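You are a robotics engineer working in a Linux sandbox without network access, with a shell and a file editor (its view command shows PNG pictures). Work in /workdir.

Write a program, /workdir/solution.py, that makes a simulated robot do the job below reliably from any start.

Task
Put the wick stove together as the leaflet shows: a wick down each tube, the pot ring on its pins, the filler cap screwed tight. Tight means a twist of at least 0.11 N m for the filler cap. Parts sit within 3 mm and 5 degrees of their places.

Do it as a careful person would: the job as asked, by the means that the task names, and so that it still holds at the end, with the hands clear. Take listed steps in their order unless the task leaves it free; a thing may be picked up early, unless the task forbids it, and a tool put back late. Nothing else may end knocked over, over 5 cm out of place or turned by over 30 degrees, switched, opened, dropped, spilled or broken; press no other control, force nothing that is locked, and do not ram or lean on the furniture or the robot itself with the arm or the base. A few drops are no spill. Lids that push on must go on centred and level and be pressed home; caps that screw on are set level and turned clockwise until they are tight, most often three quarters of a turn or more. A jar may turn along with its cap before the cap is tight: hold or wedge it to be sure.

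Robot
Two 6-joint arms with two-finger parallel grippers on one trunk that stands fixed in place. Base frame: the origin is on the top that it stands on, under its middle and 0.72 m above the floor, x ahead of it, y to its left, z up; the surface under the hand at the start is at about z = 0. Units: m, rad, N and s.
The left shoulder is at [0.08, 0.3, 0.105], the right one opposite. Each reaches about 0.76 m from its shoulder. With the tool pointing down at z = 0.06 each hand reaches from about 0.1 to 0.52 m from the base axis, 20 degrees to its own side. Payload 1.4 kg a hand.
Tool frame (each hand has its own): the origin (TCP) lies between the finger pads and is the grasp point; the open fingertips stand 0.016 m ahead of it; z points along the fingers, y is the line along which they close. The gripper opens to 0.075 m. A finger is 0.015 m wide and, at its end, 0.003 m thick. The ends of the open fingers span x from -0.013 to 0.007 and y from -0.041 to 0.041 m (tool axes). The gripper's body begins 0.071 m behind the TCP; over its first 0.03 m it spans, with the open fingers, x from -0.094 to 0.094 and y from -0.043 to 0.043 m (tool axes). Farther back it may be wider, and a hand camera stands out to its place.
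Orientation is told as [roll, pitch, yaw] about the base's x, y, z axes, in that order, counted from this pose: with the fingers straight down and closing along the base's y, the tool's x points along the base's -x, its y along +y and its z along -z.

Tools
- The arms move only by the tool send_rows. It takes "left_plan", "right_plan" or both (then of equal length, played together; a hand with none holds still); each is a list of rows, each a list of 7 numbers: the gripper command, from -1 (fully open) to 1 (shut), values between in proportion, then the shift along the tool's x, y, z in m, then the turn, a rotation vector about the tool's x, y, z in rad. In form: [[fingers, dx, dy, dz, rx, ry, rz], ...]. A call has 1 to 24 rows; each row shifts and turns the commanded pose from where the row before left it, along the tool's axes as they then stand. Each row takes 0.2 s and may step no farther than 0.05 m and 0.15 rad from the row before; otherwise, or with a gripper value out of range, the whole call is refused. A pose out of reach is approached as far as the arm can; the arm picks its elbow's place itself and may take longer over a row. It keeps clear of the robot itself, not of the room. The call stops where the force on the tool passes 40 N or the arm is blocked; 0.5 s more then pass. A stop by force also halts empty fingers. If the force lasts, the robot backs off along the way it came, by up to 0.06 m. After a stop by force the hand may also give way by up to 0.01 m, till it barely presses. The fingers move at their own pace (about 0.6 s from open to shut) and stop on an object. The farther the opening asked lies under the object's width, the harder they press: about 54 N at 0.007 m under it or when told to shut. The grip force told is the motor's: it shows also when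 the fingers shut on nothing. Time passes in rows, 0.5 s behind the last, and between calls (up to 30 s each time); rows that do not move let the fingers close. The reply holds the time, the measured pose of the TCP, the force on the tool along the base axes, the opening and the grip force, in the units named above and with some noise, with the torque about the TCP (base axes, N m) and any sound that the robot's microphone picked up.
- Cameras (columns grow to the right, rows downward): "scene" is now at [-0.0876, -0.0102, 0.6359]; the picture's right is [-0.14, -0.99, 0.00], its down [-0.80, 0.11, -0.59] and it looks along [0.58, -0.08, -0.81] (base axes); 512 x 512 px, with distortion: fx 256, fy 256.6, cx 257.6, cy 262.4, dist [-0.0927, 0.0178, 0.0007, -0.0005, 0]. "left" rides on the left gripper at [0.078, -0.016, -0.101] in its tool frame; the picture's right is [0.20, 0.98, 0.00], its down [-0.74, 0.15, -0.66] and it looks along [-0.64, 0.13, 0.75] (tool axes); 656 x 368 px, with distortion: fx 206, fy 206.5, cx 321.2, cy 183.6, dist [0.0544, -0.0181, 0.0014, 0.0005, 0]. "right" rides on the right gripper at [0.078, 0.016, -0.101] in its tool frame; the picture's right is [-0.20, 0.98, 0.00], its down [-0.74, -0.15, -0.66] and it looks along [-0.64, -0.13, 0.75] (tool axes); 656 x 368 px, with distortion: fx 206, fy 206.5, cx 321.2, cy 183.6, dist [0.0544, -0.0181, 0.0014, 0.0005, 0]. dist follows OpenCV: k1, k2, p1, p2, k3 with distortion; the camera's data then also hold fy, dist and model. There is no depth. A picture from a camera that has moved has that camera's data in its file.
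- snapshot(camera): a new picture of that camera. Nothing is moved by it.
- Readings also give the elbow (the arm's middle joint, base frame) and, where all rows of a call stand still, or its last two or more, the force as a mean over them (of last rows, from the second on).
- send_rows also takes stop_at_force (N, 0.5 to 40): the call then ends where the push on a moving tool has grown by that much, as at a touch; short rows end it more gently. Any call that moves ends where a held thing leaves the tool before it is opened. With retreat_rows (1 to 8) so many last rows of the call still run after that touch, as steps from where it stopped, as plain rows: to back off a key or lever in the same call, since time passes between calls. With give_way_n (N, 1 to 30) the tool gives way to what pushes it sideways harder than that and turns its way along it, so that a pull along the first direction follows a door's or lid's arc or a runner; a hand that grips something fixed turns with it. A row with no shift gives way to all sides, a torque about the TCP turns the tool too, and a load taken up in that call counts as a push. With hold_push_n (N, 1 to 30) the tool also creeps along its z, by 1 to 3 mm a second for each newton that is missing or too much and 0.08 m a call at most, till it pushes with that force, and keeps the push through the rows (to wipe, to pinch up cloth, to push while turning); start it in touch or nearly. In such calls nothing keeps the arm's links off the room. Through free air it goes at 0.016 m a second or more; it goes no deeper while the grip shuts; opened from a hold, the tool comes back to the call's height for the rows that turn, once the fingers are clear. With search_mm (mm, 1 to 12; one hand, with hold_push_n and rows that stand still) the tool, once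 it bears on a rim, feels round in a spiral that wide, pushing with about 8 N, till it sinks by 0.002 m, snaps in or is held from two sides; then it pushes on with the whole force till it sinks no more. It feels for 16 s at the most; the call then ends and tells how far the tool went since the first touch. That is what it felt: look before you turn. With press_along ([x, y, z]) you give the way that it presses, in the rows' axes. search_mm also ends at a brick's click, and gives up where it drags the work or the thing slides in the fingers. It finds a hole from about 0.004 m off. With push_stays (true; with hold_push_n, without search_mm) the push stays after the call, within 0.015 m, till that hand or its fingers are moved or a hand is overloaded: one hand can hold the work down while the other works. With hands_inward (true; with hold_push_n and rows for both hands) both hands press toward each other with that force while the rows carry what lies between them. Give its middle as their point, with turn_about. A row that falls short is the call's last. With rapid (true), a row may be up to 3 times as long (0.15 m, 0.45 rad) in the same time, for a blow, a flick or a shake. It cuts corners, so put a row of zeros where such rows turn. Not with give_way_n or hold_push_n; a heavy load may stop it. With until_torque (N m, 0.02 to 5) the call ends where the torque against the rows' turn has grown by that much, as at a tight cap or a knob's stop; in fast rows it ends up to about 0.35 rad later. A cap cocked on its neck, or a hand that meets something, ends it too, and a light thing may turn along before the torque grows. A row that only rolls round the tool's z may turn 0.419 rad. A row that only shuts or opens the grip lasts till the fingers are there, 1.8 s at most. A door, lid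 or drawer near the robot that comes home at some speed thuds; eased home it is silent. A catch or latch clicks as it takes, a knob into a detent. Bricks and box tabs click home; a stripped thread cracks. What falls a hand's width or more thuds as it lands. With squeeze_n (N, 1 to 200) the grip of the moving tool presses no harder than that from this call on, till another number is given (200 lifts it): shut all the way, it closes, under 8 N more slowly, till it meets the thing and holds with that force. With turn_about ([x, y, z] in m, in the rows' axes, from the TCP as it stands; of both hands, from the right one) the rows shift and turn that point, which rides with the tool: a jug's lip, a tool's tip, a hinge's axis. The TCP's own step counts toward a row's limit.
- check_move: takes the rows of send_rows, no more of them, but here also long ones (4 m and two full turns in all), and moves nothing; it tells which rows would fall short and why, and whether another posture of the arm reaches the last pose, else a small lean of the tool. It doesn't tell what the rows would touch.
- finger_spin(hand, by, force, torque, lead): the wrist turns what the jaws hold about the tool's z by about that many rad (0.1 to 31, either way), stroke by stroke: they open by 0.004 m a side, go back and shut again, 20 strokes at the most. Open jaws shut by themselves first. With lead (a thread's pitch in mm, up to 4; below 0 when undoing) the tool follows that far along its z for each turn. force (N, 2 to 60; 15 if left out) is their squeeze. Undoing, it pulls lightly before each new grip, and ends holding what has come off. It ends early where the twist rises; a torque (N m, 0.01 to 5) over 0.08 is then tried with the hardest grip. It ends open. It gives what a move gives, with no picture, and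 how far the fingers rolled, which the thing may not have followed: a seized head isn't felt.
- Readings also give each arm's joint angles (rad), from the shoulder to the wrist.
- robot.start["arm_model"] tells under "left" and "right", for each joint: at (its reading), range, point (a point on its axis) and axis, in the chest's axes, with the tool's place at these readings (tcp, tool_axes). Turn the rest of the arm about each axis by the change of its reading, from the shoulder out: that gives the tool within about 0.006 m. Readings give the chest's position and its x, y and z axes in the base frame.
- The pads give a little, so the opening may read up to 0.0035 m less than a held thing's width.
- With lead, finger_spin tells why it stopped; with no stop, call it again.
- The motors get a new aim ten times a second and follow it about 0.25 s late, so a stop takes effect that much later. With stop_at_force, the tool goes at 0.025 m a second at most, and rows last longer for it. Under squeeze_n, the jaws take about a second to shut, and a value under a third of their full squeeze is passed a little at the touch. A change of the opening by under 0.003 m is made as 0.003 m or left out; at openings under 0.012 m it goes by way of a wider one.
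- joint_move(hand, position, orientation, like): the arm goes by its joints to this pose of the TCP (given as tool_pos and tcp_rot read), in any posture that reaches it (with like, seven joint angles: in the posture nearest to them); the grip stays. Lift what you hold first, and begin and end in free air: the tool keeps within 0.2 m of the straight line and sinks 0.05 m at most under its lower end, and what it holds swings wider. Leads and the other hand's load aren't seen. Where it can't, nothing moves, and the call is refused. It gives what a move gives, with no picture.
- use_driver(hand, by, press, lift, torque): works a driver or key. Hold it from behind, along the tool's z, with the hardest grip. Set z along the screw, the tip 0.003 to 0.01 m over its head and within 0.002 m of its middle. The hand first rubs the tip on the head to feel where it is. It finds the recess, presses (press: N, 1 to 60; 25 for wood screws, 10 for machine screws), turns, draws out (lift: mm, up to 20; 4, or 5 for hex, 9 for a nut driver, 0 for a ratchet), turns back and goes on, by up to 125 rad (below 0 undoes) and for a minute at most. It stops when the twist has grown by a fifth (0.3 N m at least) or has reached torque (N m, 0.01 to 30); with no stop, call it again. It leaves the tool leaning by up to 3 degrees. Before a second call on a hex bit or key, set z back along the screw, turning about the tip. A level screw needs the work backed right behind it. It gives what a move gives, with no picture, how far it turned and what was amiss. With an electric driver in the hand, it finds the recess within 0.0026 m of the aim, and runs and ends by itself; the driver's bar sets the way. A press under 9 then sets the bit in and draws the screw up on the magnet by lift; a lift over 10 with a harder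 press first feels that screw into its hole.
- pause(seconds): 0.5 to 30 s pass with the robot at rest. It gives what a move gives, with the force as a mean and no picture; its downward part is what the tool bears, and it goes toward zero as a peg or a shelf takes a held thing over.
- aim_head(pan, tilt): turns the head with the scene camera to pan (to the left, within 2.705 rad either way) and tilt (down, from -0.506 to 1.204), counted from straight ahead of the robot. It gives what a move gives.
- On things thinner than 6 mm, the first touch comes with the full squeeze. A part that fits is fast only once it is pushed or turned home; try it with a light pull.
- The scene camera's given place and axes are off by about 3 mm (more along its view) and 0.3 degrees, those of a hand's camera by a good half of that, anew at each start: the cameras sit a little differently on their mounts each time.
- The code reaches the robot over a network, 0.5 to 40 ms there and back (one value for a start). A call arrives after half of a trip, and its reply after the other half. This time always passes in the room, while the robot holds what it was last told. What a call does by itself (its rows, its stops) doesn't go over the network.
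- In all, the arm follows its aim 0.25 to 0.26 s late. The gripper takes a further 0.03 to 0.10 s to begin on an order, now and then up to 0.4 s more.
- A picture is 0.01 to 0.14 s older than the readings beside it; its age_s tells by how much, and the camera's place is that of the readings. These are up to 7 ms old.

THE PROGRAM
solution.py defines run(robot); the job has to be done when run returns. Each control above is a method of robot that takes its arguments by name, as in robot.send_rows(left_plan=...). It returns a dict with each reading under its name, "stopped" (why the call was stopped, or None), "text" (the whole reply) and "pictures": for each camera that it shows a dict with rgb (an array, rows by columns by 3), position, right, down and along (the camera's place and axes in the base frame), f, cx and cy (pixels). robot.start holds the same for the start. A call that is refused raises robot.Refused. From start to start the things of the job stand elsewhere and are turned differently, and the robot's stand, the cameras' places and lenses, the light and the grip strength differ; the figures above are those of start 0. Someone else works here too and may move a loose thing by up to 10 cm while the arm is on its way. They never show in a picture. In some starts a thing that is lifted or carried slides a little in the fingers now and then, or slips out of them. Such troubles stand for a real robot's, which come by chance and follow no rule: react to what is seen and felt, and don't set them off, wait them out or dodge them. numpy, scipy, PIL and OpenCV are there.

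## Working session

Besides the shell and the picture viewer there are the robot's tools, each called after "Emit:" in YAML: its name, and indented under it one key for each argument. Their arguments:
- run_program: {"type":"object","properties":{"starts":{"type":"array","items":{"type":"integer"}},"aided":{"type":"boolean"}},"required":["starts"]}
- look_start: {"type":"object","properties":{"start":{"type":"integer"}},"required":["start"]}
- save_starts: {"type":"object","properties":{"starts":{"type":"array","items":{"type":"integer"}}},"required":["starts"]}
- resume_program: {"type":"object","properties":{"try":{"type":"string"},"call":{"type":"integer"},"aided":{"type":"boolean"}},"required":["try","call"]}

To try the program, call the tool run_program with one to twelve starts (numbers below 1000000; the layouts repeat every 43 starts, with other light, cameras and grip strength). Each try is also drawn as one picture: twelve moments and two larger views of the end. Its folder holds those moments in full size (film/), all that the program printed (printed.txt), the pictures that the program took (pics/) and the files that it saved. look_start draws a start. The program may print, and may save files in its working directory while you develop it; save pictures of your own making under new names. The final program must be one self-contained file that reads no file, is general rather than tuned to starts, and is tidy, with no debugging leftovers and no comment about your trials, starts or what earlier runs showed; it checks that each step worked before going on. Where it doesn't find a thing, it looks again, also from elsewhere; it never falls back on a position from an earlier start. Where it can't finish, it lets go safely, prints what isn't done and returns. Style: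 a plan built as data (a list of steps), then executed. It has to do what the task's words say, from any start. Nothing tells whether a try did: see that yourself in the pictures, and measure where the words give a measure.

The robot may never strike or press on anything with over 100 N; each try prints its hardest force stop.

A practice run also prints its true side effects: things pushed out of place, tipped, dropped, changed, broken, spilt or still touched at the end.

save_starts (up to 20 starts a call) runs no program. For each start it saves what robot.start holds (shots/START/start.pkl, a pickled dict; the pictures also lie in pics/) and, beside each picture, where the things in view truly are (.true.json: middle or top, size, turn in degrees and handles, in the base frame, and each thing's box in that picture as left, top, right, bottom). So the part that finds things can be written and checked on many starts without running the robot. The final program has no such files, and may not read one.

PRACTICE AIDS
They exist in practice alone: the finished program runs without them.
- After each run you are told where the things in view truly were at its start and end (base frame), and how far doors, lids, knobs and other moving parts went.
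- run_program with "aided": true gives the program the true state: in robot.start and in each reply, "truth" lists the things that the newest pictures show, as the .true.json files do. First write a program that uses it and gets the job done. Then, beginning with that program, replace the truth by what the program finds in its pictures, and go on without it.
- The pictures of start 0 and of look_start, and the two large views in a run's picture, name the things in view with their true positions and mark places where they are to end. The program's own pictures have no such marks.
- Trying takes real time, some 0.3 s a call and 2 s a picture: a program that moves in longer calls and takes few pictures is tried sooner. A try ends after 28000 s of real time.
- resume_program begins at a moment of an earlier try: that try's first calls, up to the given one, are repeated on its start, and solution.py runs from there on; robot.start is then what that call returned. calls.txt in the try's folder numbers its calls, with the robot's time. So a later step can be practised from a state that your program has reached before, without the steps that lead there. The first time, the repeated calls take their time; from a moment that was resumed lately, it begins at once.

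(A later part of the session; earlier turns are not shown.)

```bash
cd /workdir && cat src/g_*.py src/h_*.py
```

```text
# ======================================================================================
# Driving an arm. Poses and joints here are the true ones, as far as the belief knows them.
# ======================================================================================

FOOT_DOUBT = doubt(12, 0.6, 6, 0.3)
OFFSET_DOUBT = np.array([1.0, 0.6, 0.6, 3.0, 3.0, 3.5]) * DEG
PLAY_DOUBT = np.array([0.12, 0.08, 0.1, 0.2, 0.2, 0.2]) * DEG
ROW_SHIFT, ROW_TURN, ROWS_A_CALL, SHUT = 0.035, 0.12, 24, 1.0
MOST_STRAIN = 0.014


class Setback(Exception):
    """Something didn't go as meant; the step looks again and tries anew."""


def eased(count):
    """Shares of a way for its rows, so that it begins and ends slowly."""
    ramp = np.minimum(np.minimum(np.arange(count + 2), np.arange(count + 2)[::-1]) * 0.4 + 0.3, 1)
    return np.cumsum(ramp) / ramp.sum()


def straight(start, end, pace):
    """Poses along a line, about a pace apart."""
    step = gap(start, end)
    return [nudged(start, share * step) for share in eased(int(max(length(step[:3]) / pace, length(step[3:]) / (5 * pace))))]


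class Arm:
    def __init__(self, robot, belief, side):
        self.robot, self.belief, self.side = robot, belief, side
        self.errors = np.zeros(18)
        self.slot = belief.enrol(self, np.r_[FOOT_DOUBT, OFFSET_DOUBT, PLAY_DOUBT])
        self.read(robot.start)
        self.aim, self.fingers = self.told, -1.0
        self.partner = self.load = self.hold = None
        self.mishaps, self.failed_holds = [], 0
        self.camera = Body(belief, self, inverse(self.told) @ Picture(robot.start["pictures"][side]).told, doubt(2, 0.25))

    def read(self, reply):
        axes = Rotation.from_euler("xyz", reply[f"{self.side}_tcp_rot"]).as_matrix() @ TOOL_DOWN
        self.told = pose_of(axes, reply[f"{self.side}_tool_pos"])
        self.motors = np.delete(reply[f"{self.side}_joint angles"], 2)
        self.opening = reply[f"{self.side}_gripper_width"]
        self.twist = reply[f"{self.side}_wrist_torque"][2]
        self.correct(0.0)

    def correct(self, change):
        self.errors = self.errors + change
        self.foot = nudged(np.eye(4), self.errors[:6], arm_foot(self.side))
        self.offsets = self.errors[6:12] + self.errors[12:]
        self.joints = self.motors + self.offsets
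        self.tool = self.tool_at(self.joints) @ inverse(tool_at(self.side, self.motors)) @ self.told

    def frame(self):
        return self.tool

    def sway(self, at):
        (shoulder, elbow, end, wrist), axes, _ = links(self.side, self.joints)
        pivots = carry(self.foot, [arm_foot(self.side), shoulder, elbow, end, wrist, wrist])
        by_joints = np.c_[np.cross(axes, at - pivots), axes].T
        slopes = np.zeros((6, len(self.belief.spread)))
        slopes[:, self.slot] = np.c_[lever(at - pivots[0]), by_joints, by_joints]
        return slopes

    def pinch(self):
        return carry(self.tool, self.hold.pinch)

    def tool_at(self, joints):
        return self.foot @ tool_at(self.side, joints)

    def joints_for(self, tool, room=0.02):
        """The joints for a tool pose, or None unless they all keep that much room."""
        joints = joints_for(self.side, inverse(self.foot) @ tool)
        return joints if joints is not None and self.room(joints) > room else None

    def room(self, joints):
        return joint_room(joints - self.offsets)

    def wariness(self, joints):
        """A cost for postures like those in which the step has already gone wrong."""
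        return sum(2 * np.exp(-length(joints - mishap) / 0.35) for mishap in self.mishaps)

    def limb_balls(self, joints):
        return [carry_balls(self.foot, balls) for balls in link_balls(self.side, joints)]

    def balls(self, joints=None, opening=None):
        joints, tool = (self.joints, self.tool) if joints is None else (joints, self.tool_at(joints))
        return np.vstack([carry_balls(tool, hand_balls(self.side, opening or self.opening)), *self.limb_balls(joints)])

    def send(self, aims, **options):
        """Leads the commanded pose through the aims, a row for each."""
        for first in range(0, len(aims), ROWS_A_CALL):
            rows, begin, before, lag = [], self.aim, self.motors, gap(self.told, self.aim)
            for aim in aims[first:first + ROWS_A_CALL]:
                step = inverse(self.aim) @ aim
                rows.append([float(value) for value in (self.fingers, *step[:3, 3], *rot_vector(step[:3, :3]))])
                self.aim = aim
            try:
                reply = self.robot.send_rows(**{f"{self.side}_plan": rows}, **options)
            except self.robot.Refused as refusal:
                self.aim = begin
                raise Setback(f"the {self.side} arm refused: {refusal}")
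            self.read(reply)
            self.partner.read(reply)
            self.moved(np.abs(self.motors - before).max())
            if reply["stopped"]:
                self.aim = self.told
                return reply["stopped"]
            if "out of reach" in reply["text"]:
                self.aim = nudged(self.told, lag)
                raise Setback(f"the {self.side} arm fell short")
        return None

    def moved(self, travel):
        keep = 0.92 * np.exp(-travel / 0.4)
        doubts = np.r_[min(travel, 1) * 0.02 * np.r_[FOOT_DOUBT, OFFSET_DOUBT], np.sqrt(1 - keep ** 2) * PLAY_DOUBT]
        self.belief.loosen(self.slot, np.diag(doubts), np.r_[np.ones(12), np.full(6, keep)])
        self.correct(np.r_[np.zeros(12), (keep - 1) * self.errors[12:]])

    def must(self, stopped):
        if stopped:
            raise Setback(f"the {self.side} arm stopped: {stopped}")

    def follow(self, path):
        """Goes along straight lines in joint space."""
        aims, start = [], joints_for(self.side, self.aim)
        if start is None:
            aims, start = straight(self.aim, tool_at(self.side, self.motors), 0.02), self.motors
        for end in np.array(path) - self.offsets:
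            poses = [tool_at(self.side, joints) for joints in np.linspace(start, end, 9)]
            steps = np.array([gap(*pair) for pair in zip(poses, poses[1:])])
            count = 8 * max(np.linalg.norm(steps[:, :3], axis=1).max() / ROW_SHIFT,
                            np.linalg.norm(steps[:, 3:], axis=1).max() / ROW_TURN)
            aims += [tool_at(self.side, start + share * (end - start)) for share in eased(int(np.ceil(count)))]
            start = end
        self.must(self.send(aims + aims[-1:]))

    def aim_for(self, tool):
        """The command for a tool pose nearby, allowing for how the arm now trails its command."""
        joints = self.joints_for(tool, room=0.0)
        if joints is None:
            raise Setback(f"a pose is out of the {self.side} arm's reach")
        return nudged(self.aim, gap(self.told, tool_at(self.side, joints - self.offsets)))

    def glide(self, tool, pace=0.012):
        aims = straight(self.aim, self.aim_for(tool), pace)
        self.must(self.send(aims + aims[-1:]))

    def settle(self, tool, within, point=(0, 0, 0)):
        """Takes up what the soft joints leave, till a point of the tool is that near its place."""
        begin, place = self.aim, self.tool[:3, 3]
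        for _ in range(4):
            miss = carry(tool, point) - carry(self.tool, point)
            if length(gap(self.tool, tool)[3:]) > 1.2 * DEG:
                self.glide(tool)
            elif length(miss * [1, 1, 0.5]) > within:
                self.glide(shifted(self.tool, 0.8 * miss))
            if length(gap(begin, self.aim)[:3] - (self.tool[:3, 3] - place)) > MOST_STRAIN:
                self.send([begin] * 3)
                raise Setback(f"something is in the way of the {self.side} hand")

    def orbit(self, centre, angle, row, **options):
        """Turns the hand about the upright line through a point, by about so much in each row."""
        angles = np.linspace(0, angle, 2 + int(abs(angle) / row))[1:]
        aims = [self.aim_for(turned(self.tool, share * UP, centre)) for share in angles]
        return self.send(aims + aims[-1:], **options)

    def grips(self):
        """Whether the shut fingers stand as far apart as what they are to hold."""
        return max(0.0005, self.hold.grip.width - 0.0045) < self.opening < self.hold.grip.width + 0.003

    def open(self, opening):
        self.fingers = 1 - 2 * min(opening / FULL_OPENING, 1)
        self.send([self.aim] * 2)

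    def shut(self, squeeze):
        self.fingers = SHUT
        self.send([self.aim] * 4, squeeze_n=squeeze)
# ======================================================================================
# The bench: all that is known of the scene, and the looks that keep it up to date.
# ======================================================================================

LEAST_EXTENT, SHADE_OF_FINGERS = 12, 0.012
SHIFTED, UNSETTLED, PUSHED = doubt(10, 6, 4), doubt(1.5, 3, 5), doubt(8, 0, 0, 5)
SLID_IN_HAND = np.array([0.003, 0.0003, 0.004, 1.5 * DEG, 8 * DEG, 1.5 * DEG])


class Bench:
    def __init__(self, robot):
        self.robot, self.belief = robot, Belief()
        self.arms = [Arm(robot, self.belief, side) for side in SIDES]
        self.arms[0].partner, self.arms[1].partner = self.arms[::-1]
        self.head = Body(self.belief, None, Picture(robot.start["pictures"]["scene"]).told, doubt(3.5, 0.35))
        self.board, self.stove = Thing(self.belief, "board", BOARD), Thing(self.belief, "stove", STOVE)
        self.parts = [Thing(self.belief, step.name, KINDS[step.name].shape, KINDS[step.name]) for step in PLAN]
        self.searching, self.fallen = True, None

    def things(self, but=()):
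        return [thing for thing in (self.stove, self.board, *self.parts) if thing.known and thing not in but]

    def solids(self, but=(), extra=()):
        return Solids([(thing.frame(), thing.shape.solids) for thing in self.things(but)]
                      + [(np.eye(4), ROBOT_STAND[1:]), *extra])

    def screen(self, camera, things):
        """A test for the points of some things that the arms or other things hide from a camera."""
        eye, solids = camera.frame()[:3, 3], self.solids(things)
        balls = np.vstack([arm.balls() for arm in self.arms])
        balls = balls[np.linalg.norm(balls[:, :3] - eye, axis=1) > balls[:, 3] + 0.015] + [0, 0, 0, 0.0015]
        pinches = [thing.parent.pinch() for thing in things if thing.held()]

        def hides(points):
            shaded = [np.linalg.norm(points - pinch, axis=1) < SHADE_OF_FINGERS for pinch in pinches]
            return np.any([solids.hide(eye, points, 0.0015), balls_hide(balls, eye, points), *shaded], axis=0)
        return hides

    def shoot(self, camera):
        name = "scene" if camera is self.head else camera.parent.side
        return Picture(self.robot.snapshot(camera=name)["pictures"][name])

    def sight_fingers(self, picture, arm):
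        """Learns from the open fingers how the hand's camera sits on its mount."""
        slopes = arm.sway(arm.tool[:3, 3]) - arm.camera.sway(arm.tool[:3, 3])
        match = fit(picture, arm.camera.frame(), OPEN_FINGERS, arm.tool, self.belief.spread_of(slopes), None)
        if match and match.score > 0.55:
            self.belief.learn(slopes, match)

    def sight(self, picture, camera, thing, slack=None):
        """Matches a thing and learns from it: True if it is there, False if not, None if it is out of sight.

        With a slack, the thing may have moved by about that much since it was last seen."""
        view, frame, hides = camera.frame(), thing.frame(), self.screen(camera, [thing])
        slopes = thing.sway(frame[:3, 3]) - camera.sway(frame[:3, 3])
        match = fit(picture, view, thing.shape, frame, self.belief.spread_of(slopes), hides)
        if match is None or match.extent < LEAST_EXTENT:
            return None
        if slack is not None:
            own = slopes[:, thing.slot] @ thing.leeway(slack)
            moved = fit(picture, view, thing.shape, frame, self.belief.spread_of(slopes) + own @ own.T, hides)
            if is_clear(moved) and moved.score > match.score + 0.08 and moved.evidence > match.evidence + 2:
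                thing.loosen(slack)
                match = moved
        if not is_fair(match):
            return False
        self.belief.learn(slopes, match)
        return True

    def look(self, camera):
        """Takes a picture and learns from the fingers, the stove and the board in it."""
        picture = self.shoot(camera)
        if camera is not self.head and camera.parent.opening > FULL_OPENING - 0.0004:
            self.sight_fingers(picture, camera.parent)
        self.stove.loosen(doubt(0.1, 0, 0, 0.05))
        self.sight(picture, camera, self.stove, PUSHED)
        self.sight(picture, camera, self.board)
        return picture

    def sees(self, camera, part):
        if part.held():
            slack = SLID_IN_HAND if part.parent is camera.parent else None
        else:
            slack = UNSETTLED if part.parent is self.stove or part.shape is WICK else SHIFTED
        return self.sight(self.look(camera), camera, part, slack)


class Look:
    """A picture that is kept for a search, with its camera's pose as seen from the board."""

    def __init__(self, bench, camera, picture, sought):
        self.picture, self.board, self.close = picture, bench.board, camera is not bench.head
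        self.from_board = inverse(bench.board.frame()) @ camera.frame()
        slopes = bench.board.sway(np.zeros(3)) - camera.sway(np.zeros(3))
        self.spread = slopes @ bench.belief.spread @ slopes.T
        self.hides = bench.screen(camera, sought)
        self.leads = {}

    @property
    def view(self):
        return self.board.frame() @ self.from_board

    def shows(self, points):
        near = np.linalg.norm(points - self.view[:3, 3], axis=1) < (0.43 if self.close else np.inf)
        return near & ~np.isnan(self.picture.pixels(self.view, points)[:, 0]) & ~self.hides(points)
```

```bash
cd /workdir && cat src/i_*.py src/j_*.py
```

```text
# ======================================================================================
# Planning: free ways for the arms, places to look from, and holds on the parts.
# ======================================================================================

TRAVEL_MARGIN, LOADED_MARGIN, LIMB_MARGIN, PARTNER_MARGIN = 0.014, 0.022, 0.008, 0.022
OVER_LOOSE_PARTS, LEAST_REACH = 0.115, 0.05
NO_BALLS = np.zeros((0, 4))


def ball_clearance(balls, others):
    squares = (balls[:, :3] ** 2).sum(axis=1)[:, None] + (others[:, :3] ** 2).sum(axis=1) - 2 * balls[:, :3] @ others[:, :3].T
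    return (np.sqrt(np.maximum(squares, 0)) - balls[:, 3:] - others[:, 3]).min(initial=1.0)


class Room:
    """What one arm has to keep clear of. Unless told otherwise, that includes the other arm as it stands."""

    def __init__(self, bench, arm, but=(), balls=None, extra=()):
        fixed = [(bench.board.frame(), SURROUNDINGS), (np.eye(4), ROBOT_STAND[:1]), *extra]
        self.arm, self.solids = arm, bench.solids([arm.load, *but], fixed)
        self.balls = arm.partner.balls() if balls is None else balls
        self.floor = OVER_LOOSE_PARTS if bench.searching else -1.0

    def clearances(self, joints, opening=None, load=None):
        """From the things, from those that aren't found yet, from the shoulders and upper arm, and from the other arm."""
        arm, tool = self.arm, self.arm.tool_at(joints)
        hand = carry_balls(tool, hand_balls(arm.side, opening or arm.opening))
        if load:
            hand = np.r_[hand, np.insert(carry(tool @ load.pose, load.shape.hull), 3, 0.001, axis=1)]
        upper, fore = arm.limb_balls(joints)
        balls = np.r_[hand, upper[3:], fore]
        margins = balls[:, 3] + LIMB_MARGIN * (np.arange(len(balls)) >= len(hand))
        reach = length((carry(tool, -TCP_FROM_WRIST) - arm_foot(arm.side))[:2])
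        return np.array([(self.solids.distance(balls[:, :3]) - margins).min(),
                         (hand[:, 2] - hand[:, 3]).min() - self.floor,
                         min(ball_clearance(hand, np.r_[upper, SHOULDER_BALLS]), reach - LEAST_REACH),
                         ball_clearance(balls, self.balls) - PARTNER_MARGIN])

    def clearance(self, joints, opening=None, load=None):
        return self.clearances(joints, opening, load).min()


class Route:
    """Ways in joint space that keep a margin. Where an end has less, the margin grows with the distance from it."""

    def __init__(self, room, goal, growth):
        self.room, self.arm, self.goal, self.growth = room, room.arm, goal, growth
        self.ends = [(self.arm.tool_at(joints), room.clearances(joints, load=self.arm.load) - 0.002)
                     for joints in (self.arm.joints, goal)]

    def spare(self, joints):
        tool, margins = self.arm.tool_at(joints), LOADED_MARGIN if self.arm.load else TRAVEL_MARGIN
        for end, clearances in self.ends:
            away = length(end[:3, 3] - tool[:3, 3]) + 0.05 * length(end[:3, :3] - tool[:3, :3])
            margins = np.minimum(margins, clearances + self.growth * max(away - 0.05, 0))
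        return (self.room.clearances(joints, load=self.arm.load) - margins).min()

    def is_free(self, start, end):
        speed = np.abs(end - start) @ [0.55, 0.55, 0.5, 0.3, 0.25, 0.2] + 1e-9
        share = 0.0
        while True:
            spare = self.spare(start + min(share, 1) * (end - start))
            if spare < 0 or share >= 1:
                return spare >= 0
            share += (spare + 0.009) / speed

    def corners(self):
        """Two random trees grow till they meet, and the way through them is cut short. None if they don't meet."""
        start, goal = self.arm.joints, self.goal
        if self.is_free(start, goal):
            return [goal]
        trees = [[[start]], [[goal]]]
        for turn in range(900):
            grown, met = trees[turn % 2], trees[1 - turn % 2]
            aim = start + RANDOM.random() * (goal - start) + RANDOM.normal(size=6) * RANDOM.uniform(0.1, 0.7)
            branch = min(grown, key=lambda way: length(way[-1] - aim))
            tip = branch[-1] + (aim - branch[-1]) * min(1, RANDOM.uniform(0.15, 0.8) / length(aim - branch[-1]))
            if self.arm.room(tip) < 0.03 or not self.is_free(tip, branch[-1]):
                continue
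            grown.append(branch + [tip])
            other = min(met, key=lambda way: length(way[-1] - tip))
            if self.is_free(tip, other[-1]):
                way = grown[-1] + other[::-1]
                return self.cut_short(way[::-1] if turn % 2 else way)
        return None

    def cut_short(self, way):
        for _ in range(2):
            way = [joints for pair in zip(way, way[1:]) for joints in np.linspace(*pair, 3, endpoint=False)] + way[-1:]
            short, at = way[:1], 0
            while at < len(way) - 1:
                at = next((to for to in range(len(way) - 1, at + 1, -1) if self.is_free(way[at], way[to])), at + 1)
                short.append(way[at])
            way = short[::-1]
        return way[1:]


def lift_out(room):
    """Takes a hand that is in a tight place, or low among things not yet found, straight up as far as that helps."""
    arm, way = room.arm, []
    for height in np.arange(0, 0.15, 0.015):
        joints = arm.joints_for(shifted(arm.tool, height * UP), 0.0)
        if joints is None or (way and way[-1][0] < min(way[0][0], 0) - 0.006):
            break
        things, unfound, _, partner = np.minimum(room.clearances(joints, load=arm.load), 0.004)
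        way.append((min(things, partner), unfound, -height))
    height = -max(way, default=(0, 0, 0))[2]
    if height:
        arm.glide(shifted(arm.tool, height * UP), 0.02)


def travel(bench, arm, joints, may_clear_way=True):
    """Takes an arm to a posture. If there is no way, the other arm is parked first."""
    if joints is None:
        raise Setback(f"the {arm.side} arm has no place to go to")
    if length(joints - arm.joints) < 0.005:
        return
    room = Room(bench, arm)
    lift_out(room)
    for growth in (0.25, 0.05) if room.clearance(joints, load=arm.load) > -0.003 else ():
        corners = Route(room, joints, growth).corners()
        if corners:
            return arm.follow(corners)
    if not may_clear_way or arm.partner.load:
        raise Setback(f"the {arm.side} arm has no free way")
    park(bench, arm.partner, arm.balls(joints), False)
    travel(bench, arm, joints, False)


def park(bench, arm, coming=NO_BALLS, may_clear_way=True):
    """Takes an arm to rest ahead of its shoulder, or farther off if the other arm needs that room."""
    room = Room(bench, arm, balls=np.r_[arm.partner.balls(), coming])
    rests = [arm.joints_for(pose_of(tool_axes(yaw, lean), arm_foot(arm.side) + 0.29 * heading(yaw) + height * UP))
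             for height, lean in ((0.115, 0.45), (0.25, 1.0)) for yaw in SIDES[arm.side] * np.array([0, 0.4, 0.8, 1.2])]
    travel(bench, arm, max(rests, key=lambda joints: -1 if joints is None else min(room.clearance(joints), 0.04)), may_clear_way)


def bearing_from(arm, point):
    dx, dy, _ = point - arm_foot(arm.side)
    return np.arctan2(dy, dx)


def in_view(camera, points):
    """Which points lie well within a hand camera's picture."""
    x, y, z = carry(inverse(camera), points).T
    return (np.abs(x) < 1.25 * z) & (np.abs(y) < 0.8 * z)


def viewpoint(bench, room, points, near, unlike=(), but=(), stay=False):
    """A cost, and joints from which an arm's camera sees the points, not along the directions in unlike."""
    arm, solids, centre = room.arm, bench.solids(but), points.mean(axis=0)
    posts = Solids([(bench.stove.frame(), [tube(0, 0.014, 0.05, 0.195, at=place) for place in POST_PLACES])])
    points = points[:: max(1, len(points) // 24)]

    def cost_of(joints):
        if joints is None or room.clearance(joints) < 0.025:
            return np.inf
        tool = arm.tool_at(joints)
        camera = tool @ arm.camera.pose
        eye, ray = camera[:3, 3], unit(centre - camera[:3, 3])
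        screens = np.r_[carry_balls(tool, hand_balls(arm.side, arm.opening)[:-6]), room.balls + [0, 0, 0, LIMB_MARGIN]]
        seen = in_view(camera, points) & ~balls_hide(screens, eye, points) & ~solids.hide(eye, points, 0.005)
        behind = eye + 2.5 * (points - eye)
        busy = balls_hide(room.balls, eye, behind) | (posts.entry(eye, behind) < 1)
        alike = max([0.3] + [unit(ray * [1, 1, 0]) @ unit(other * [1, 1, 0]) for other in unlike])
        return (4 * (1 - seen.mean()) + busy.mean() + max(length(centre - eye) / near, 1) + 2 * alike + abs(ray[2] + 0.65)
                + 0.15 * length(joints - arm.joints))

    choices = [(cost_of(arm.joints) - 0.4, arm.joints)] if stay else []
    for _ in range(4000):
        axes = tool_axes(bearing_from(arm, centre) + RANDOM.uniform(-1.4, 1.4), RANDOM.uniform(-0.2, 1.3), RANDOM.uniform(-1.9, 1.9))
        ray = axes @ arm.camera.pose[:3, :3] @ unit([RANDOM.uniform(-0.8, 0.8), RANDOM.uniform(-0.55, -0.1), 1])
        eye = centre - near * RANDOM.uniform(1, 1.9) * ray
        joints = arm.joints_for(pose_of(axes, eye - axes @ arm.camera.pose[:3, 3]), 0.06)
        cost = cost_of(joints)
        if cost < np.inf:
            choices.append((cost, joints))
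        if len(choices) == 80:
            break
    return min(choices, key=lambda choice: choice[0], default=(np.inf, None))


class Hold(namedtuple("Hold", "pose grip cost")):
    """A tool pose in a part's frame, with its grip."""

    @property
    def pinch(self):
        """The point in the tool's frame where the fingers hold the part."""
        return (self.grip.ahead - self.grip.dip / 2) * UP

    def above(self, tool, height):
        """The tool drawn back upward, as nearly as the flats of the fingers allow; out of a lying tube, along the fingers."""
        in_lying_tube = self.grip.on_wall and abs(tool[2, :3] @ self.pose[2, :3]) < 0.8
        return shifted(tool, height * (-tool[:3, 2] if in_lying_tube else unit(UP - tool[:3, 1] * tool[2, 1])))


Stance = namedtuple("Stance", "cost tool")
NO_STANCE = Stance(np.inf, None)
NATURAL_LEAN = 22 * DEG


def holds_on(arm, part):
    """The holds in which the open hand can take a part. Seen end-on, a part hardly shows its tilt, so those cost more."""
    for grip in part.kind.grips:
        balls = hand_balls(arm.side, grip.opening)
        for lean in grip.leans:
            axes = tool_axes(0, lean)
            pose = pose_of(rot_z(grip.spin)) @ pose_of(axes, grip.point - grip.ahead * axes[:, 2])
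            if (part.shape.body.distance(carry(pose, balls[:, :3])) - balls[:, 3]).min() > 0.002:
                end_on = abs(unit((pose @ arm.camera.pose)[:3, 3] - grip.point)[2]) > np.cos(22 * DEG)
                yield Hold(pose, grip, grip.cost + 0.5 * abs(wrapped(lean - NATURAL_LEAN)) + 1.5 * end_on)


def best_stance(room, frame, shape, hold, rise, lifted=0.0):
    """The best tool pose for a hold on a part at a frame, among those that the part's symmetry allows.

    The hand's camera should see the part on the way down, when it is still lifted that much."""
    best, arm = NO_STANCE, room.arm
    sights = carry(shifted(frame, lifted * UP), shape.hull[::1 + len(shape.hull) // 24])
    heights = np.linspace(0, rise, 2 + int(rise / 0.035))
    for spin in np.linspace(0, 2 * np.pi, shape.folds or 30, endpoint=False):
        tool = frame @ pose_of(rot_z(spin)) @ hold.pose
        if abs(tool[2, 1]) > 0.75:
            continue
        ways = [arm.joints_for(hold.above(tool, height), 0.05) for height in (0, rise)]
        if any(joints is None for joints in ways):
            continue
        cost = (0.06 / min(min(map(arm.room, ways)), 0.35) + 0.1 * abs(ways[0][5]) + 0.3 * abs(ways[0][4] - np.pi / 2)
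                + 3 * max(length((tool[:3, 3] - arm_foot(arm.side))[:2]) - 0.42, 0) + arm.wariness(ways[0]))
        if cost < best.cost:
            cost += 1.5 * room.solids.hide(carry(hold.above(tool, 0.7 * rise), arm.camera.pose[:3, 3]), sights, 0.003).mean()
        for height in heights:
            joints = arm.joints_for(hold.above(tool, height)) if cost < best.cost else None
            clearance = -1 if joints is None else room.clearance(joints, hold.grip.opening)
            cost += 0.012 / len(heights) / min(clearance, 0.025) if clearance > 0.0005 else np.inf
        if cost < best.cost:
            best = Stance(cost, tool)
    return best
# ======================================================================================
# Finding things: a shape is tried all over a picture, and its best places in other pictures.
# ======================================================================================

Candidate = namedtuple("Candidate", "evidence witnesses pose")
CELL, MOST_LOOKS = 0.06, 22
STOVE_AREA, AREA_ROUND_BOARD = ((0.15, 0.57), (-0.3, 0.3)), ((-0.3, 0.36), (-0.5, 0.46))


def grid(xs, ys, step):
    """Points at z = 0, about a step apart, that fill a rectangle."""
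    xs, ys = (low + spaced(high - low, step)[0] for low, high in (xs, ys))
    return np.array([(x, y, 0.0) for x in xs for y in ys])


def surface(bench):
    """Places on the tops of the table, the board and the stove: one for each level in each cell of a grid."""
    places = grid(*AREA_ROUND_BOARD, CELL / 3)
    below, sky = carry(bench.board.frame(), places) - UP, bench.board.middle() + 100 * UP
    shares = bench.solids(bench.parts).entry(sky, below)
    tops, places = sky + shares[shares < 1, None] * (below[shares < 1] - sky), places[shares < 1]
    keys = np.c_[(places[:, :2] - np.array(AREA_ROUND_BOARD)[:, 0]) // CELL, np.round(tops[:, 2] / BOARD_TOP)]
    return np.array([tops[(keys == key).all(axis=1)].mean(axis=0) for key in np.unique(keys, axis=0)])


def resting(shape, axes, place):
    """The pose in which a shape has its middle over a place and its lowest point on it."""
    return pose_of(axes, place - axes @ shape.middle * [1, 1, 0] - (shape.hull @ axes[2]).min() * UP)


def guesses(look, shape, rests, cells):
    """Poses, best first, in which a shape resting on one of the cells would have the picture's edges."""
    found, view = [], look.view
    shifts = grid((-CELL / 2, CELL / 2), (-CELL / 2, CELL / 2), 0.004)
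    for cell in cells[look.shows(cells + 0.025 * UP)]:
        for axes in rests:
            pose = resting(shape, axes, cell)
            trace = look.picture.trace(view, shape, pose)
            if trace.weights.sum() > 5:
                few = thinned(trace, 60)
                moves = (shifts @ few.slopes[..., :3].reshape(-1, 3).T).reshape(len(shifts), -1, 2)
                scores = look.picture.agreement(few, moves, 2.5) * np.sqrt(trace.weights.sum())
                found.append((scores.max(), shifted(pose, shifts[scores.argmax()])))
    return [pose for _, pose in sorted(found, key=lambda guess: -guess[0])[:8]]


def matches_near(look, shape, poses, doubts):
    """The good fits of a shape that begin at the poses, best first."""
    matches = []
    for pose in poses:
        for share in (1, 0.4):
            leeway = lever(-pose[:3, :3] @ shape.middle) * doubts * share
            match = fit(look.picture, look.view, shape, pose, leeway @ leeway.T, look.hides)
            pose = match.pose if match else pose
        if is_fair(match):
            matches.append(match)
    return sorted(matches, key=lambda match: -match.evidence)


def cross_check(looks, shape, pose, doubts):
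    """Refines a pose in one look after another, and sums up how well they bear it out."""
    leeway = lever(-pose[:3, :3] @ shape.middle) * doubts
    spread, evidence, witnesses = leeway @ leeway.T, 0.0, 0
    for look in looks:
        noise = lever(pose[:3, 3]) @ look.spread @ lever(pose[:3, 3]).T + 4 * SIGHTING_NOISE
        match = fit(look.picture, look.view, shape, pose, spread + noise, look.hides)
        if match is None:
            continue
        evidence += match.evidence
        if is_fair(match):
            pose = nudged(pose, spread @ match.pull)
            spread = spread - spread @ np.linalg.solve(np.eye(6) + match.firmness @ (spread + noise), match.firmness) @ spread
            witnesses += look.close and is_clear(match)
    return Candidate(evidence, witnesses, pose)


def best_candidate(bench, part, looks, cells, seats):
    """Where the looks best show a part: in one of its seats, where it last was, or resting on something."""
    shape, solids, leads = part.shape, bench.solids([part]), []
    found = [cross_check(looks[::-1], shape, pose, doubt(2, 3)) for pose in [part.frame()] * part.known + seats]
    borne_out = [candidate for candidate in found[part.known:] if candidate.witnesses >= (1 if len(looks) < 3 else 2)]
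    if borne_out:
        return max(borne_out, key=lambda candidate: candidate.evidence)
    for look in looks:
        if part not in look.leads:
            look.leads[part] = matches_near(look, shape, guesses(look, shape, part.kind.rests, cells), doubt(5, 8, 6))[:3]
        leads += [(match, look) for match in look.leads[part]]
    for match, first in sorted(leads, key=lambda lead: -lead[0].evidence)[:9]:
        others = sorted(looks, key=lambda look: (look is not first, length(look.view[:3, 3] - match.pose[:3, 3])))
        candidate = cross_check(others, shape, match.pose, doubt(6, 7))
        if abs(solids.distance(carry(candidate.pose, shape.hull)).min()) < 0.006:
            found.append(candidate._replace(evidence=0.9 * candidate.evidence))
    return max(found, key=lambda candidate: candidate.evidence, default=Candidate(0, 0, None))


def end_for_end(part, pose):
    return turned(pose, np.pi * pose[:3, 0], carry(pose, part.shape.middle))


def right_way_round(bench, part, pose, looks):
    """A pose or its end-for-end twin, whichever the looks and what was known before speak for.

    A plain tube looks alike from both ends. Lying, its foot is taken to point back to where it stood."""
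    middle, last = carry(pose, part.shape.middle), part.known * part.frame()[:3, 2]
    ways = pose, end_for_end(part, pose)
    if part.shape not in PLAIN_TUBES:
        return max(ways, key=lambda way: cross_check(looks, part.shape, way, doubt(1.5, 2)).evidence + 0.5 * way[:3, 2] @ last)
    last = last if part.known else unit((middle - bench.board.middle()) / BOARD_HALF[[0, 1, 0]] ** 2)
    return max(ways, key=lambda way: way[:3, 2] @ (UP + 0.5 * last))


def look_at(bench, points, sought, unlike=(), arms=None, near=0.2):
    """Has the hand that can do it best look at the points. Gives the look and its direction."""
    arm, (_, joints) = min(((arm, viewpoint(bench, Room(bench, arm), points, near, unlike, sought)) for arm in arms or bench.arms),
                           key=lambda choice: choice[1][0])
    travel(bench, arm, joints)
    look = Look(bench, arm.camera, bench.look(arm.camera), sought)
    return look, unit(points.mean(axis=0) - look.view[:3, 3])


def least_seen(cells, looks, aims, places):
    """The cells round the one that most needs a look, the more so near the places; None if none does."""
    need = 0.3 ** sum(look.shows(cells + 0.02 * UP) for look in looks if look.close) * np.ones(len(cells))
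    for place, _ in aims:
        need *= np.where(np.linalg.norm(cells - place, axis=1) < 0.11, 0.3, 1)
    need *= (need > 0.1) * (0.2 + sum(np.exp(-np.linalg.norm(cells - place, axis=1) / 0.1) for place in places))
    together = np.linalg.norm(cells[:, None] - cells, axis=2) < 0.11
    chosen = together[(together @ need).argmax()] & (need > 0)
    return cells[chosen] + 0.02 * UP if chosen.any() else None


def search(bench, parts, looks, seats):
    cells, aims = surface(bench), []
    for _ in range(MOST_LOOKS):
        points = None
        for part in list(parts):
            best = best_candidate(bench, part, looks, cells, seats)
            hull = None if best.pose is None else carry(best.pose, part.shape.hull)
            if best.witnesses >= 2 and best.evidence > 8:
                part.put(bench.board, right_way_round(bench, part, best.pose, looks), doubt(1.5, 2))
                part.known = True
                parts.remove(part)
            elif points is None and (best.evidence > 4 or best.witnesses or (part.known and not looks)):
                points = hull if sum(length(place - hull.mean(axis=0)) < 0.04 for place, _ in aims) < 3 else None
        if not parts:
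            return
        if points is None and all(look.close for look in looks):
            looks.append(Look(bench, bench.head, bench.look(bench.head), parts))
            continue
        if points is None:
            points = least_seen(cells, looks, aims, [part.middle() for part in parts if part.known])
        if points is None:
            return
        centre = points.mean(axis=0)
        look, ray = look_at(bench, points, parts, [ray for place, ray in aims if length(place - centre) < 0.06])
        looks.append(look)
        aims.append((centre, ray))


def find(bench, parts, looks=(), seats=()):
    """Looks about, with the hands kept high, till each part has shown clearly in two of their pictures."""
    missing, bench.searching = list(parts), True
    try:
        search(bench, missing, list(looks), list(seats))
    finally:
        bench.searching = False
    for part in missing:
        part.known = False


def find_stove(bench):
    """Finds the stove in a picture of the scene, and at first also the board that it stands on."""
    stove, board = bench.stove, bench.board
    look = Look(bench, bench.head, bench.shoot(bench.head), [stove, *bench.parts])
    poses = guesses(look, STOVE, tipped(0, 18), grid(*STOVE_AREA, CELL) + BOARD_TOP * UP)
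    matches = matches_near(look, STOVE, poses, doubt(5, 0, 1, 8))
    if not matches or not is_clear(matches[0]):
        raise Setback("the stove isn't to be seen")
    pose = pose_of(rot_z(yaw_of(matches[0].pose)), [*matches[0].pose[:2, 3], BOARD_TOP])
    stove.put(None, pose, doubt(8, 0.02, 0.3, 3))
    if not board.known:
        board.put(None, pose @ pose_of(None, -STOVE_ON_BOARD), doubt(10, 0.02, 0.3, 3))
    stove.known = board.known = True
    for thing in (stove, board):
        bench.sight(look.picture, bench.head, thing)


def hole_of(bench, wick):
    return bench.board.frame() @ pose_of(None, WICK_HOLES[bench.parts.index(wick)])


def survey(bench):
    """Finds everything. On the way each hand sees the stove from several sides, which shows how its readings are off."""
    if not bench.stove.known:
        for arm in bench.arms:
            arm.glide(turned(shifted(arm.tool, 0.06 * UP), [0, -0.25, 0]), pace=0.025)
        find_stove(bench)
    points = carry(bench.stove.frame(), BURNER)
    looks = []
    for arm in bench.arms:
        rays = []
        for near in (0.3, 0.26, 0.23, 0.21):
            look, ray = look_at(bench, points, [], rays, [arm], near)
            looks.append(look)
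            rays.append(ray)
        park(bench, arm)
    for wick in bench.parts[:len(WICK_HOLES)]:
        wick.put(bench.board, hole_of(bench, wick), doubt(0.6, 1, 0.3, 0))
        wick.known = True
    looks = looks[2:4] + looks[6:] + [Look(bench, bench.head, bench.look(bench.head), [])]
    find(bench, [part for part in bench.parts if not part.known], looks)
```

```bash
cd /workdir && cat src/k_*.py src/l_*.py
```

```text
# ======================================================================================
# Choosing how a part is moved: straight to its seat, or by way of a free place on the board.
# ======================================================================================

Move = namedtuple("Move", "cost arm hold taking setting")
NO_MOVE = Move(np.inf, None, None, None, None)
SWEEP_STEP, SHORTEST_STROKE, LONGEST_STROKE = 6 * DEG, 23 * DEG, 91 * DEG


def seat_of(bench, step, height=0.0):
    return bench.stove.frame() @ pose_of(None, step.seat + height * UP)


def rise_over(shape, frame, tool):
    return max(0.048, carry(frame, shape.hull)[:, 2].max() - tool[2, 3] + 0.04)


def can_turn_at(room, tool, hold, heights=(0,)):
    return all(joints is not None and room.clearance(joints, hold.grip.opening) > 0.005
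               for joints in (room.arm.joints_for(hold.above(tool, height), 0.1) for height in heights))


def widest_sweep(room, frame, hold):
    """The tool pose at which the longest free clockwise stroke about a frame's axis begins, and its angle."""
    best, run = (None, 0.0), 0
    tools = [frame @ pose_of(rot_z(spin)) @ hold.pose for spin in np.arange(0, 2 * np.pi, SWEEP_STEP)]
    free = [can_turn_at(room, tool, hold, (0, -0.004, 0.05)) for tool in tools]
    for tool, is_free in zip(tools * 2, free * 2):
        run = run + 1 if is_free else 0
        if best[1] < (run - 1) * SWEEP_STEP <= LONGEST_STROKE:
            best = tool, (run - 1) * SWEEP_STEP
    return best


def setting_stance(room, bench, part, step, hold):
    seat = seat_of(bench, step, step.release)
    if not step.twist:
        return best_stance(room, seat, part.shape, hold, step.rise - step.release, step.entry)
    tool, sweep = widest_sweep(room, seat, hold)
    if sweep < SHORTEST_STROKE:
        return NO_STANCE
    return Stance(LONGEST_STROKE / sweep + room.arm.wariness(room.arm.joints_for(tool)), tool)


def taking_stance(room, frame, shape, hold):
    return best_stance(room, frame, shape, hold, rise_over(shape, frame, frame @ hold.pose))


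def seatings(bench, part, step):
    """The arms and holds, best first, with which a part can be put on its seat."""
    moves = []
    for arm in bench.arms:
        room = Room(bench, arm, [part], NO_BALLS)
        for hold in holds_on(arm, part):
            setting = setting_stance(room, bench, part, step, hold)
            if setting.cost < np.inf:
                moves.append(Move(hold.cost + setting.cost, arm, hold, None, setting.tool))
    return sorted(moves, key=lambda move: move.cost)


def best_move(bench, part, frame, moves):
    """The best of the seatings that can also take the part at a frame."""
    best, rooms = NO_MOVE, {arm: Room(bench, arm, [part], NO_BALLS) for arm in bench.arms}
    for move in moves:
        if move.cost + 0.6 < best.cost:
            taking = taking_stance(rooms[move.arm], frame, part.shape, move.hold)
            if move.cost + taking.cost < best.cost:
                best = move._replace(cost=move.cost + taking.cost, taking=taking.tool)
    return best


def places_aside(bench, part):
    """Free places on the board: a cost, the frame in which a part is let go there, and that in which it comes to rest."""
    others = bench.solids([part, bench.board], [(bench.board.frame(), BOARD.solids[1:-1])])
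    spots = carry(bench.board.frame(), grid(*[(part.shape.size - half, half - part.shape.size) for half in BOARD_HALF], 0.035))
    spots = spots[others.distance(spots + 0.01 * UP) > part.shape.size + 0.015]
    return [(cost, resting(part.shape, loosed, spot), resting(part.shape, settled, spot))
            for cost, loosed, settled, count in part.kind.asides for spot in RANDOM.permutation(spots)[:count]]


def best_detour(bench, part, takings, moves):
    """The move, by one of the takings, to a free place from which the part is best brought on to its seat."""
    best, rooms = NO_MOVE, {arm: Room(bench, arm, [part], NO_BALLS) for arm in bench.arms}
    for cost, loosed, settled in places_aside(bench, part):
        stances = [(move, best_stance(rooms[move.arm], shifted(loosed, 0.001 * UP), part.shape, move.hold, 0.05))
                   for move in takings if cost + move.cost + 2 < best.cost]
        move, stance = min(stances, key=lambda pair: pair[0].cost + pair[1].cost, default=(NO_MOVE, NO_STANCE))
        cost += move.cost + stance.cost
        if cost + 1.5 < best.cost:
            cost += min(best_move(bench, part, settled, moves).cost, 20)
            if cost < best.cost:
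                best = move._replace(cost=cost, setting=stance.tool)
    return best


def takings_of(bench, part):
    """The best few ways in which either hand can take a part where it is."""
    moves = []
    for arm in bench.arms:
        room = Room(bench, arm, [part], NO_BALLS)
        for hold in holds_on(arm, part):
            taking = taking_stance(room, part.frame(), part.shape, hold)
            if taking.cost < np.inf:
                moves.append(Move(hold.grip.cost + taking.cost, arm, hold, taking.tool, None))
    return sorted(moves, key=lambda move: move.cost)[:20]


# ======================================================================================
# Skills: taking a part, seating it, screwing it on.
# ======================================================================================

GUIDING_DEPTH, MOST_BLUR, MOST_TURNING, HARDEST_GRIP = 0.018, 0.0016, 8 * np.pi, 200


def post_watch(bench, part, step, move, unlike=()):
    """Takes the other hand clear of a move, to where it sees the part come down on its seat from across the first one's view."""
    arm, seat, hull = move.arm, seat_of(bench, step), part.shape.hull
    tools = [move.hold.above(move.setting, height) for height in np.linspace(0, step.rise - step.release, 3)]
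    tools += [move.hold.above(move.taking, height) for height in (0, 0.05) if move.taking is not None]
    balls = np.vstack([arm.balls()] + [arm.balls(joints) for joints in map(arm.joints_for, tools) if joints is not None])
    column = tube(0, np.linalg.norm(hull[:, :2], axis=1).max() + 0.005, 0, step.rise + hull[:, 2].max())
    points = carry(shifted(seat, (step.entry + 0.008) * UP), hull[hull[:, 2] < 0.02])
    own_view = points.mean(axis=0) - (move.setting @ arm.camera.pose)[:3, 3]
    _, joints = viewpoint(bench, Room(bench, arm.partner, (), balls, [(seat, [column])]), points, 0.16 + part.shape.size / 2,
                          [own_view, -own_view, *unlike], [part], stay=not unlike)
    travel(bench, arm.partner, joints)


def grip(bench, arm, part, grasp, squeeze):
    """Shuts the fingers on a part, with the tool at a pose in the part's frame."""
    arm.settle(part.frame() @ grasp, 0.001)
    if arm.hold.grip.dip:
        arm.glide(shifted(arm.tool, arm.hold.grip.dip * arm.tool[:3, 2]), 0.004)
    arm.shut(squeeze)
    if not arm.grips():
        let_go(bench, arm)
        raise Setback(f"the fingers missed the {part.name}")


def centre_between_pads(bench, arm, part, grasp):
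    """Learns that the gripped faces of a part lie flat between the fingers."""
    pinch = arm.hold.pinch
    held = part.pose @ grasp
    slopes = np.zeros((6, len(bench.belief.spread)))
    slopes[:, part.slot] = lever(pinch - part.pose[:3, 3])
    step = np.r_[pinch - carry(held, pinch), -rot_vector(held[:3, :3])]
    bench.belief.insist(slopes, step, np.array([1, 0.0002, 1, 1 * DEG, 1, 1 * DEG]))


def reach_for(bench, arm, part, hold, tool):
    """Brings the open fingers down round a part, looking on the way. Gives the tool pose in the part's frame."""
    rise, grasp = rise_over(part.shape, part.frame(), tool), inverse(part.frame()) @ tool
    arm.hold = hold
    arm.open(hold.grip.opening)
    travel(bench, arm, arm.joints_for(hold.above(tool, rise)))
    for height in (0.6 * rise, 0.0):
        if bench.sees(arm.camera, part) is False or length(gap(tool, part.frame() @ grasp)[:3]) > 0.008:
            raise Setback(f"the {part.name} isn't where it was")
        arm.glide(hold.above(part.frame() @ grasp, height))
    return grasp


def take(bench, part, move):
    arm, rise = move.arm, rise_over(part.shape, part.frame(), move.taking)
    grasp = reach_for(bench, arm, part, move.hold, move.taking)
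    grip(bench, arm, part, grasp, part.kind.squeeze)
    arm.load, arm.failed_holds = part, 0
    part.ride(arm)
    part.loosen(doubt(1, 1))
    centre_between_pads(bench, arm, part, grasp)
    arm.glide(arm.hold.above(arm.tool, rise))
    part.loosen(0.15 * SLID_IN_HAND)
    bench.sees(arm.camera, part)


def release(bench, arm):
    if arm.load:
        arm.load.ride(bench.stove)
    arm.load = None
    arm.open(arm.hold.grip.opening)


def let_go(bench, arm):
    release(bench, arm)
    arm.glide(arm.hold.above(arm.tool, 0.045))


def tool_for(part, frame, like):
    """The tool pose that puts a held part at a frame, spun about its axis to be most like a given one."""
    axes = frame[:3, :3].T @ like[:3, :3] @ part.pose[:3, :3]
    spin = np.arctan2(axes[1, 0] - axes[0, 1], axes[0, 0] + axes[1, 1])
    if part.shape.folds:
        spin -= wrapped(spin, 2 * np.pi / part.shape.folds)
    return frame @ pose_of(rot_z(spin)) @ inverse(part.pose)


def hold_now(arm):
    return arm.hold._replace(pose=inverse(arm.load.pose))


def lay_down(bench, arm, setting):
    """Puts what a hand holds on the board, with the tool at about a pose."""
    part = arm.load
    frame = setting @ inverse(arm.hold.pose)
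    park(bench, arm.partner)
    travel(bench, arm, arm.joints_for(arm.hold.above(tool_for(part, frame, setting), 0.05)))
    for height in (0.012, -0.002):
        bench.sees(arm.camera, part)
        arm.glide(arm.hold.above(tool_for(part, frame, setting), height), 0.006)
    let_go(bench, arm)
    part.put(bench.board, part.frame(), doubt(3, 4))


def put_aside(bench, arm, moves=()):
    """Puts down what a hand holds, where one of the moves can take it again. Tells whether there was a place for it."""
    arm.hold = hold_now(arm)
    move = best_detour(bench, arm.load, [Move(0, arm, arm.hold, None, None)], moves)
    if move.arm:
        lay_down(bench, arm, move.setting)
    return bool(move.arm)


def off_seat(bench, part, step):
    """How far the part is from its seat: sideways, upward, and in tilt."""
    pose = inverse(seat_of(bench, step)) @ part.frame()
    return length(pose[:2, 3]), pose[2, 3], tilt_of(pose)


def blur_of(bench, part):
    """How uncertain it is where over the stove a part's origin lies."""
    origin = part.frame()[:3, 3]
    return np.sqrt(np.linalg.eigvalsh(bench.belief.spread_of(part.sway(origin) - bench.stove.sway(origin))[:2, :2])[-1])


def watch(bench, part, step, move):
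    """Looks at a held part with both hands. The free one goes on to other places till the part's pose is certain."""
    arm, rays = move.arm, []
    part.loosen(doubt(0.1, 0.2))
    seen = arm.grips() and any([bench.sees(hand.camera, part) for hand in (arm, arm.partner)])
    while arm.grips() and len(rays) < 3 and not (seen and blur_of(bench, part) < MOST_BLUR):
        rays.append(part.middle() - arm.partner.camera.frame()[:3, 3])
        post_watch(bench, part, step, move, rays)
        seen = any([seen] + [bench.sees(hand.camera, part) for hand in (arm.partner, arm)])
    if not seen:
        raise Setback(f"the {part.name} isn't to be seen in the hand")


def set_down(bench, part, step, move):
    """Lowers a held part into its seat, lining it up by both hands' cameras."""
    arm, move = move.arm, move._replace(taking=None)

    def tool_at_height(height):
        return tool_for(part, seat_of(bench, step, height), move.setting)

    def line_up():
        for _ in range(4):
            watch(bench, part, step, move)
            if off_seat(bench, part, step)[0] < 0.001:
                return
            arm.settle(tool_at_height(step.entry + 0.004), 0.0006, part.pose[:3, 3])

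    def goes_in():
        for height in ([step.entry - 0.012] if step.entry > GUIDING_DEPTH else []) + [step.release]:
            arm.glide(tool_at_height(height or -0.002), 0.005)
            if 0.001 < off_seat(bench, part, step)[1] - height < 0.007:
                arm.glide(tool_at_height(height or -0.002), 0.005)
            if off_seat(bench, part, step)[1] > height + step.play:
                return off_seat(bench, part, step)[1] < step.entry - GUIDING_DEPTH
        return True

    travel(bench, arm, arm.joints_for(tool_at_height(step.rise)))
    post_watch(bench, part, step, move)
    part.loosen(0.1 * SLID_IN_HAND)
    heights = [height for height in (step.entry + 0.06, step.entry + 0.025) if height < step.rise - 0.015]
    for height in heights + [step.entry + 0.009, step.entry + 0.004]:
        watch(bench, part, step, move)
        arm.glide(tool_at_height(height), 0.008)
    for _ in range(3):
        line_up()
        free = arm.aim
        if goes_in():
            return
        arm.send([shifted(free, 0.003 * UP)] * 3)
        part.loosen(SLID_IN_HAND)
    raise Setback(f"the {part.name} doesn't go into its seat")


def tighten(arm, neck, room_to_turn, unloaded, twist):
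    """Turns on in small steps. Tells if the hand has felt so much more than the twist that friction can't explain it."""
    felt = [0.0]
    while len(felt) * 2.5 * DEG < room_to_turn and felt[-1] < 3 * twist:
        arm.must(arm.orbit(neck, -2.5 * DEG, 1.3 * DEG))
        felt.append(arm.twist - unloaded)
    print(f"twist on the cap: {max(felt):.2f} N m")
    return felt[-1] >= 3 * twist


def stroke(bench, arm, step, sweep):
    """Turns the gripped cap clockwise with a light push. Tells how far it went, and whether a twist ended it."""
    begin = arm.tool
    arm.glide(shifted(arm.tool, -0.003 * UP))
    stopped = arm.orbit(seat_of(bench, step)[:3, 3], -sweep, 4.5 * DEG, until_torque=1.4 * step.twist)
    return -gap(begin, arm.tool)[5], bool(stopped)


def free_sweep(bench, arm, cap, step):
    """How far the hand can turn clockwise about the neck from where it is."""
    room, neck, sweep = Room(bench, arm, [cap]), seat_of(bench, step)[:3, 3], SHORTEST_STROKE
    while sweep + SWEEP_STEP < LONGEST_STROKE and can_turn_at(room, turned(arm.tool, -(sweep + SWEEP_STEP) * UP, neck), arm.hold):
        sweep += SWEEP_STEP
    return sweep


def start_thread(bench, arm, cap, step):
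    sweep = free_sweep(bench, arm, cap, step)
    done, stopped = stroke(bench, arm, step, sweep)
    if stopped and done < sweep / 2:
        arm.orbit(seat_of(bench, step)[:3, 3], done + 0.1, 4.5 * DEG)
        raise Setback("the cap is cocked on its thread")


def sight_on_thread(bench, arm, cap, step):
    height = np.clip(off_seat(bench, cap, step)[1], 0, step.release)
    cap.put(bench.stove, seat_of(bench, step, height), doubt(0.5, 1, 1, 0))
    if bench.sees(arm.camera, cap) is False:
        raise Setback("the cap isn't on its neck")


def screw_tight(bench, cap, step):
    """Turns a cap that stands on its thread clockwise, stroke by stroke, till it is tight.

    A stop late in a stroke might be the hand meeting something, so only an early one counts."""
    move = min(seatings(bench, cap, step), key=lambda move: move.cost, default=NO_MOVE)
    if move.arm is None:
        raise Setback("no hand can turn the cap")
    arm, grasp = move.arm, inverse(seat_of(bench, step, step.release)) @ move.setting
    park(bench, arm.partner)
    sight_on_thread(bench, arm, cap, step)
    reach_for(bench, arm, cap, move.hold, cap.frame() @ grasp)
    sweep = free_sweep(bench, arm, cap, step)
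    for _ in range(int(MOST_TURNING / sweep)):
        unloaded, neck = arm.twist, seat_of(bench, step)[:3, 3]
        grip(bench, arm, cap, grasp, HARDEST_GRIP)
        begin = arm.tool
        done, stopped = stroke(bench, arm, step, sweep)
        if stopped and done < sweep / 2 and tighten(arm, neck, sweep - done, unloaded, step.twist):
            return let_go(bench, arm)
        release(bench, arm)
        arm.must(arm.orbit(neck, -gap(begin, arm.tool)[5], 6 * DEG))
        sight_on_thread(bench, arm, cap, step)
    raise Setback("the cap doesn't get tight")
# ======================================================================================
# The plan, in the leaflet's order.
# ======================================================================================

# The seat is where the part's origin belongs in the stove's frame. Then come three heights over it:
# where the way straight down begins, where the part meets the stove, and where it is let go or,
# if it takes a twist (N m), where its thread begins. If it stays over that by more than the play, it is stuck.
Step = namedtuple("Step", "name seat rise entry release twist play", defaults=(0.0, 0.0, 0.003))
PLAN = [Step("wick", place + 0.05 * UP, 0.068, 0.041, 0.008) for place in TUBE_PLACES] + [
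    Step("inner sleeve", PLATE_TOP * UP, 0.032, 0.0075),
    Step("flame spreader", (PLATE_TOP + 0.0695) * UP, 0.03, 0.0055),
    Step("wind shield", PLATE_TOP * UP, 0.115, 0.006),
    Step("outer sleeve", PLATE_TOP * UP, 0.11, 0.006),
    Step("pot ring", PIN_SHOULDER * UP, 0.04, 0.0125),
    Step("filler cap", NECK_PLACE + 0.058 * UP, 0.036, 0.0095, 0.006, twist=0.11, play=0.0015),
]
```

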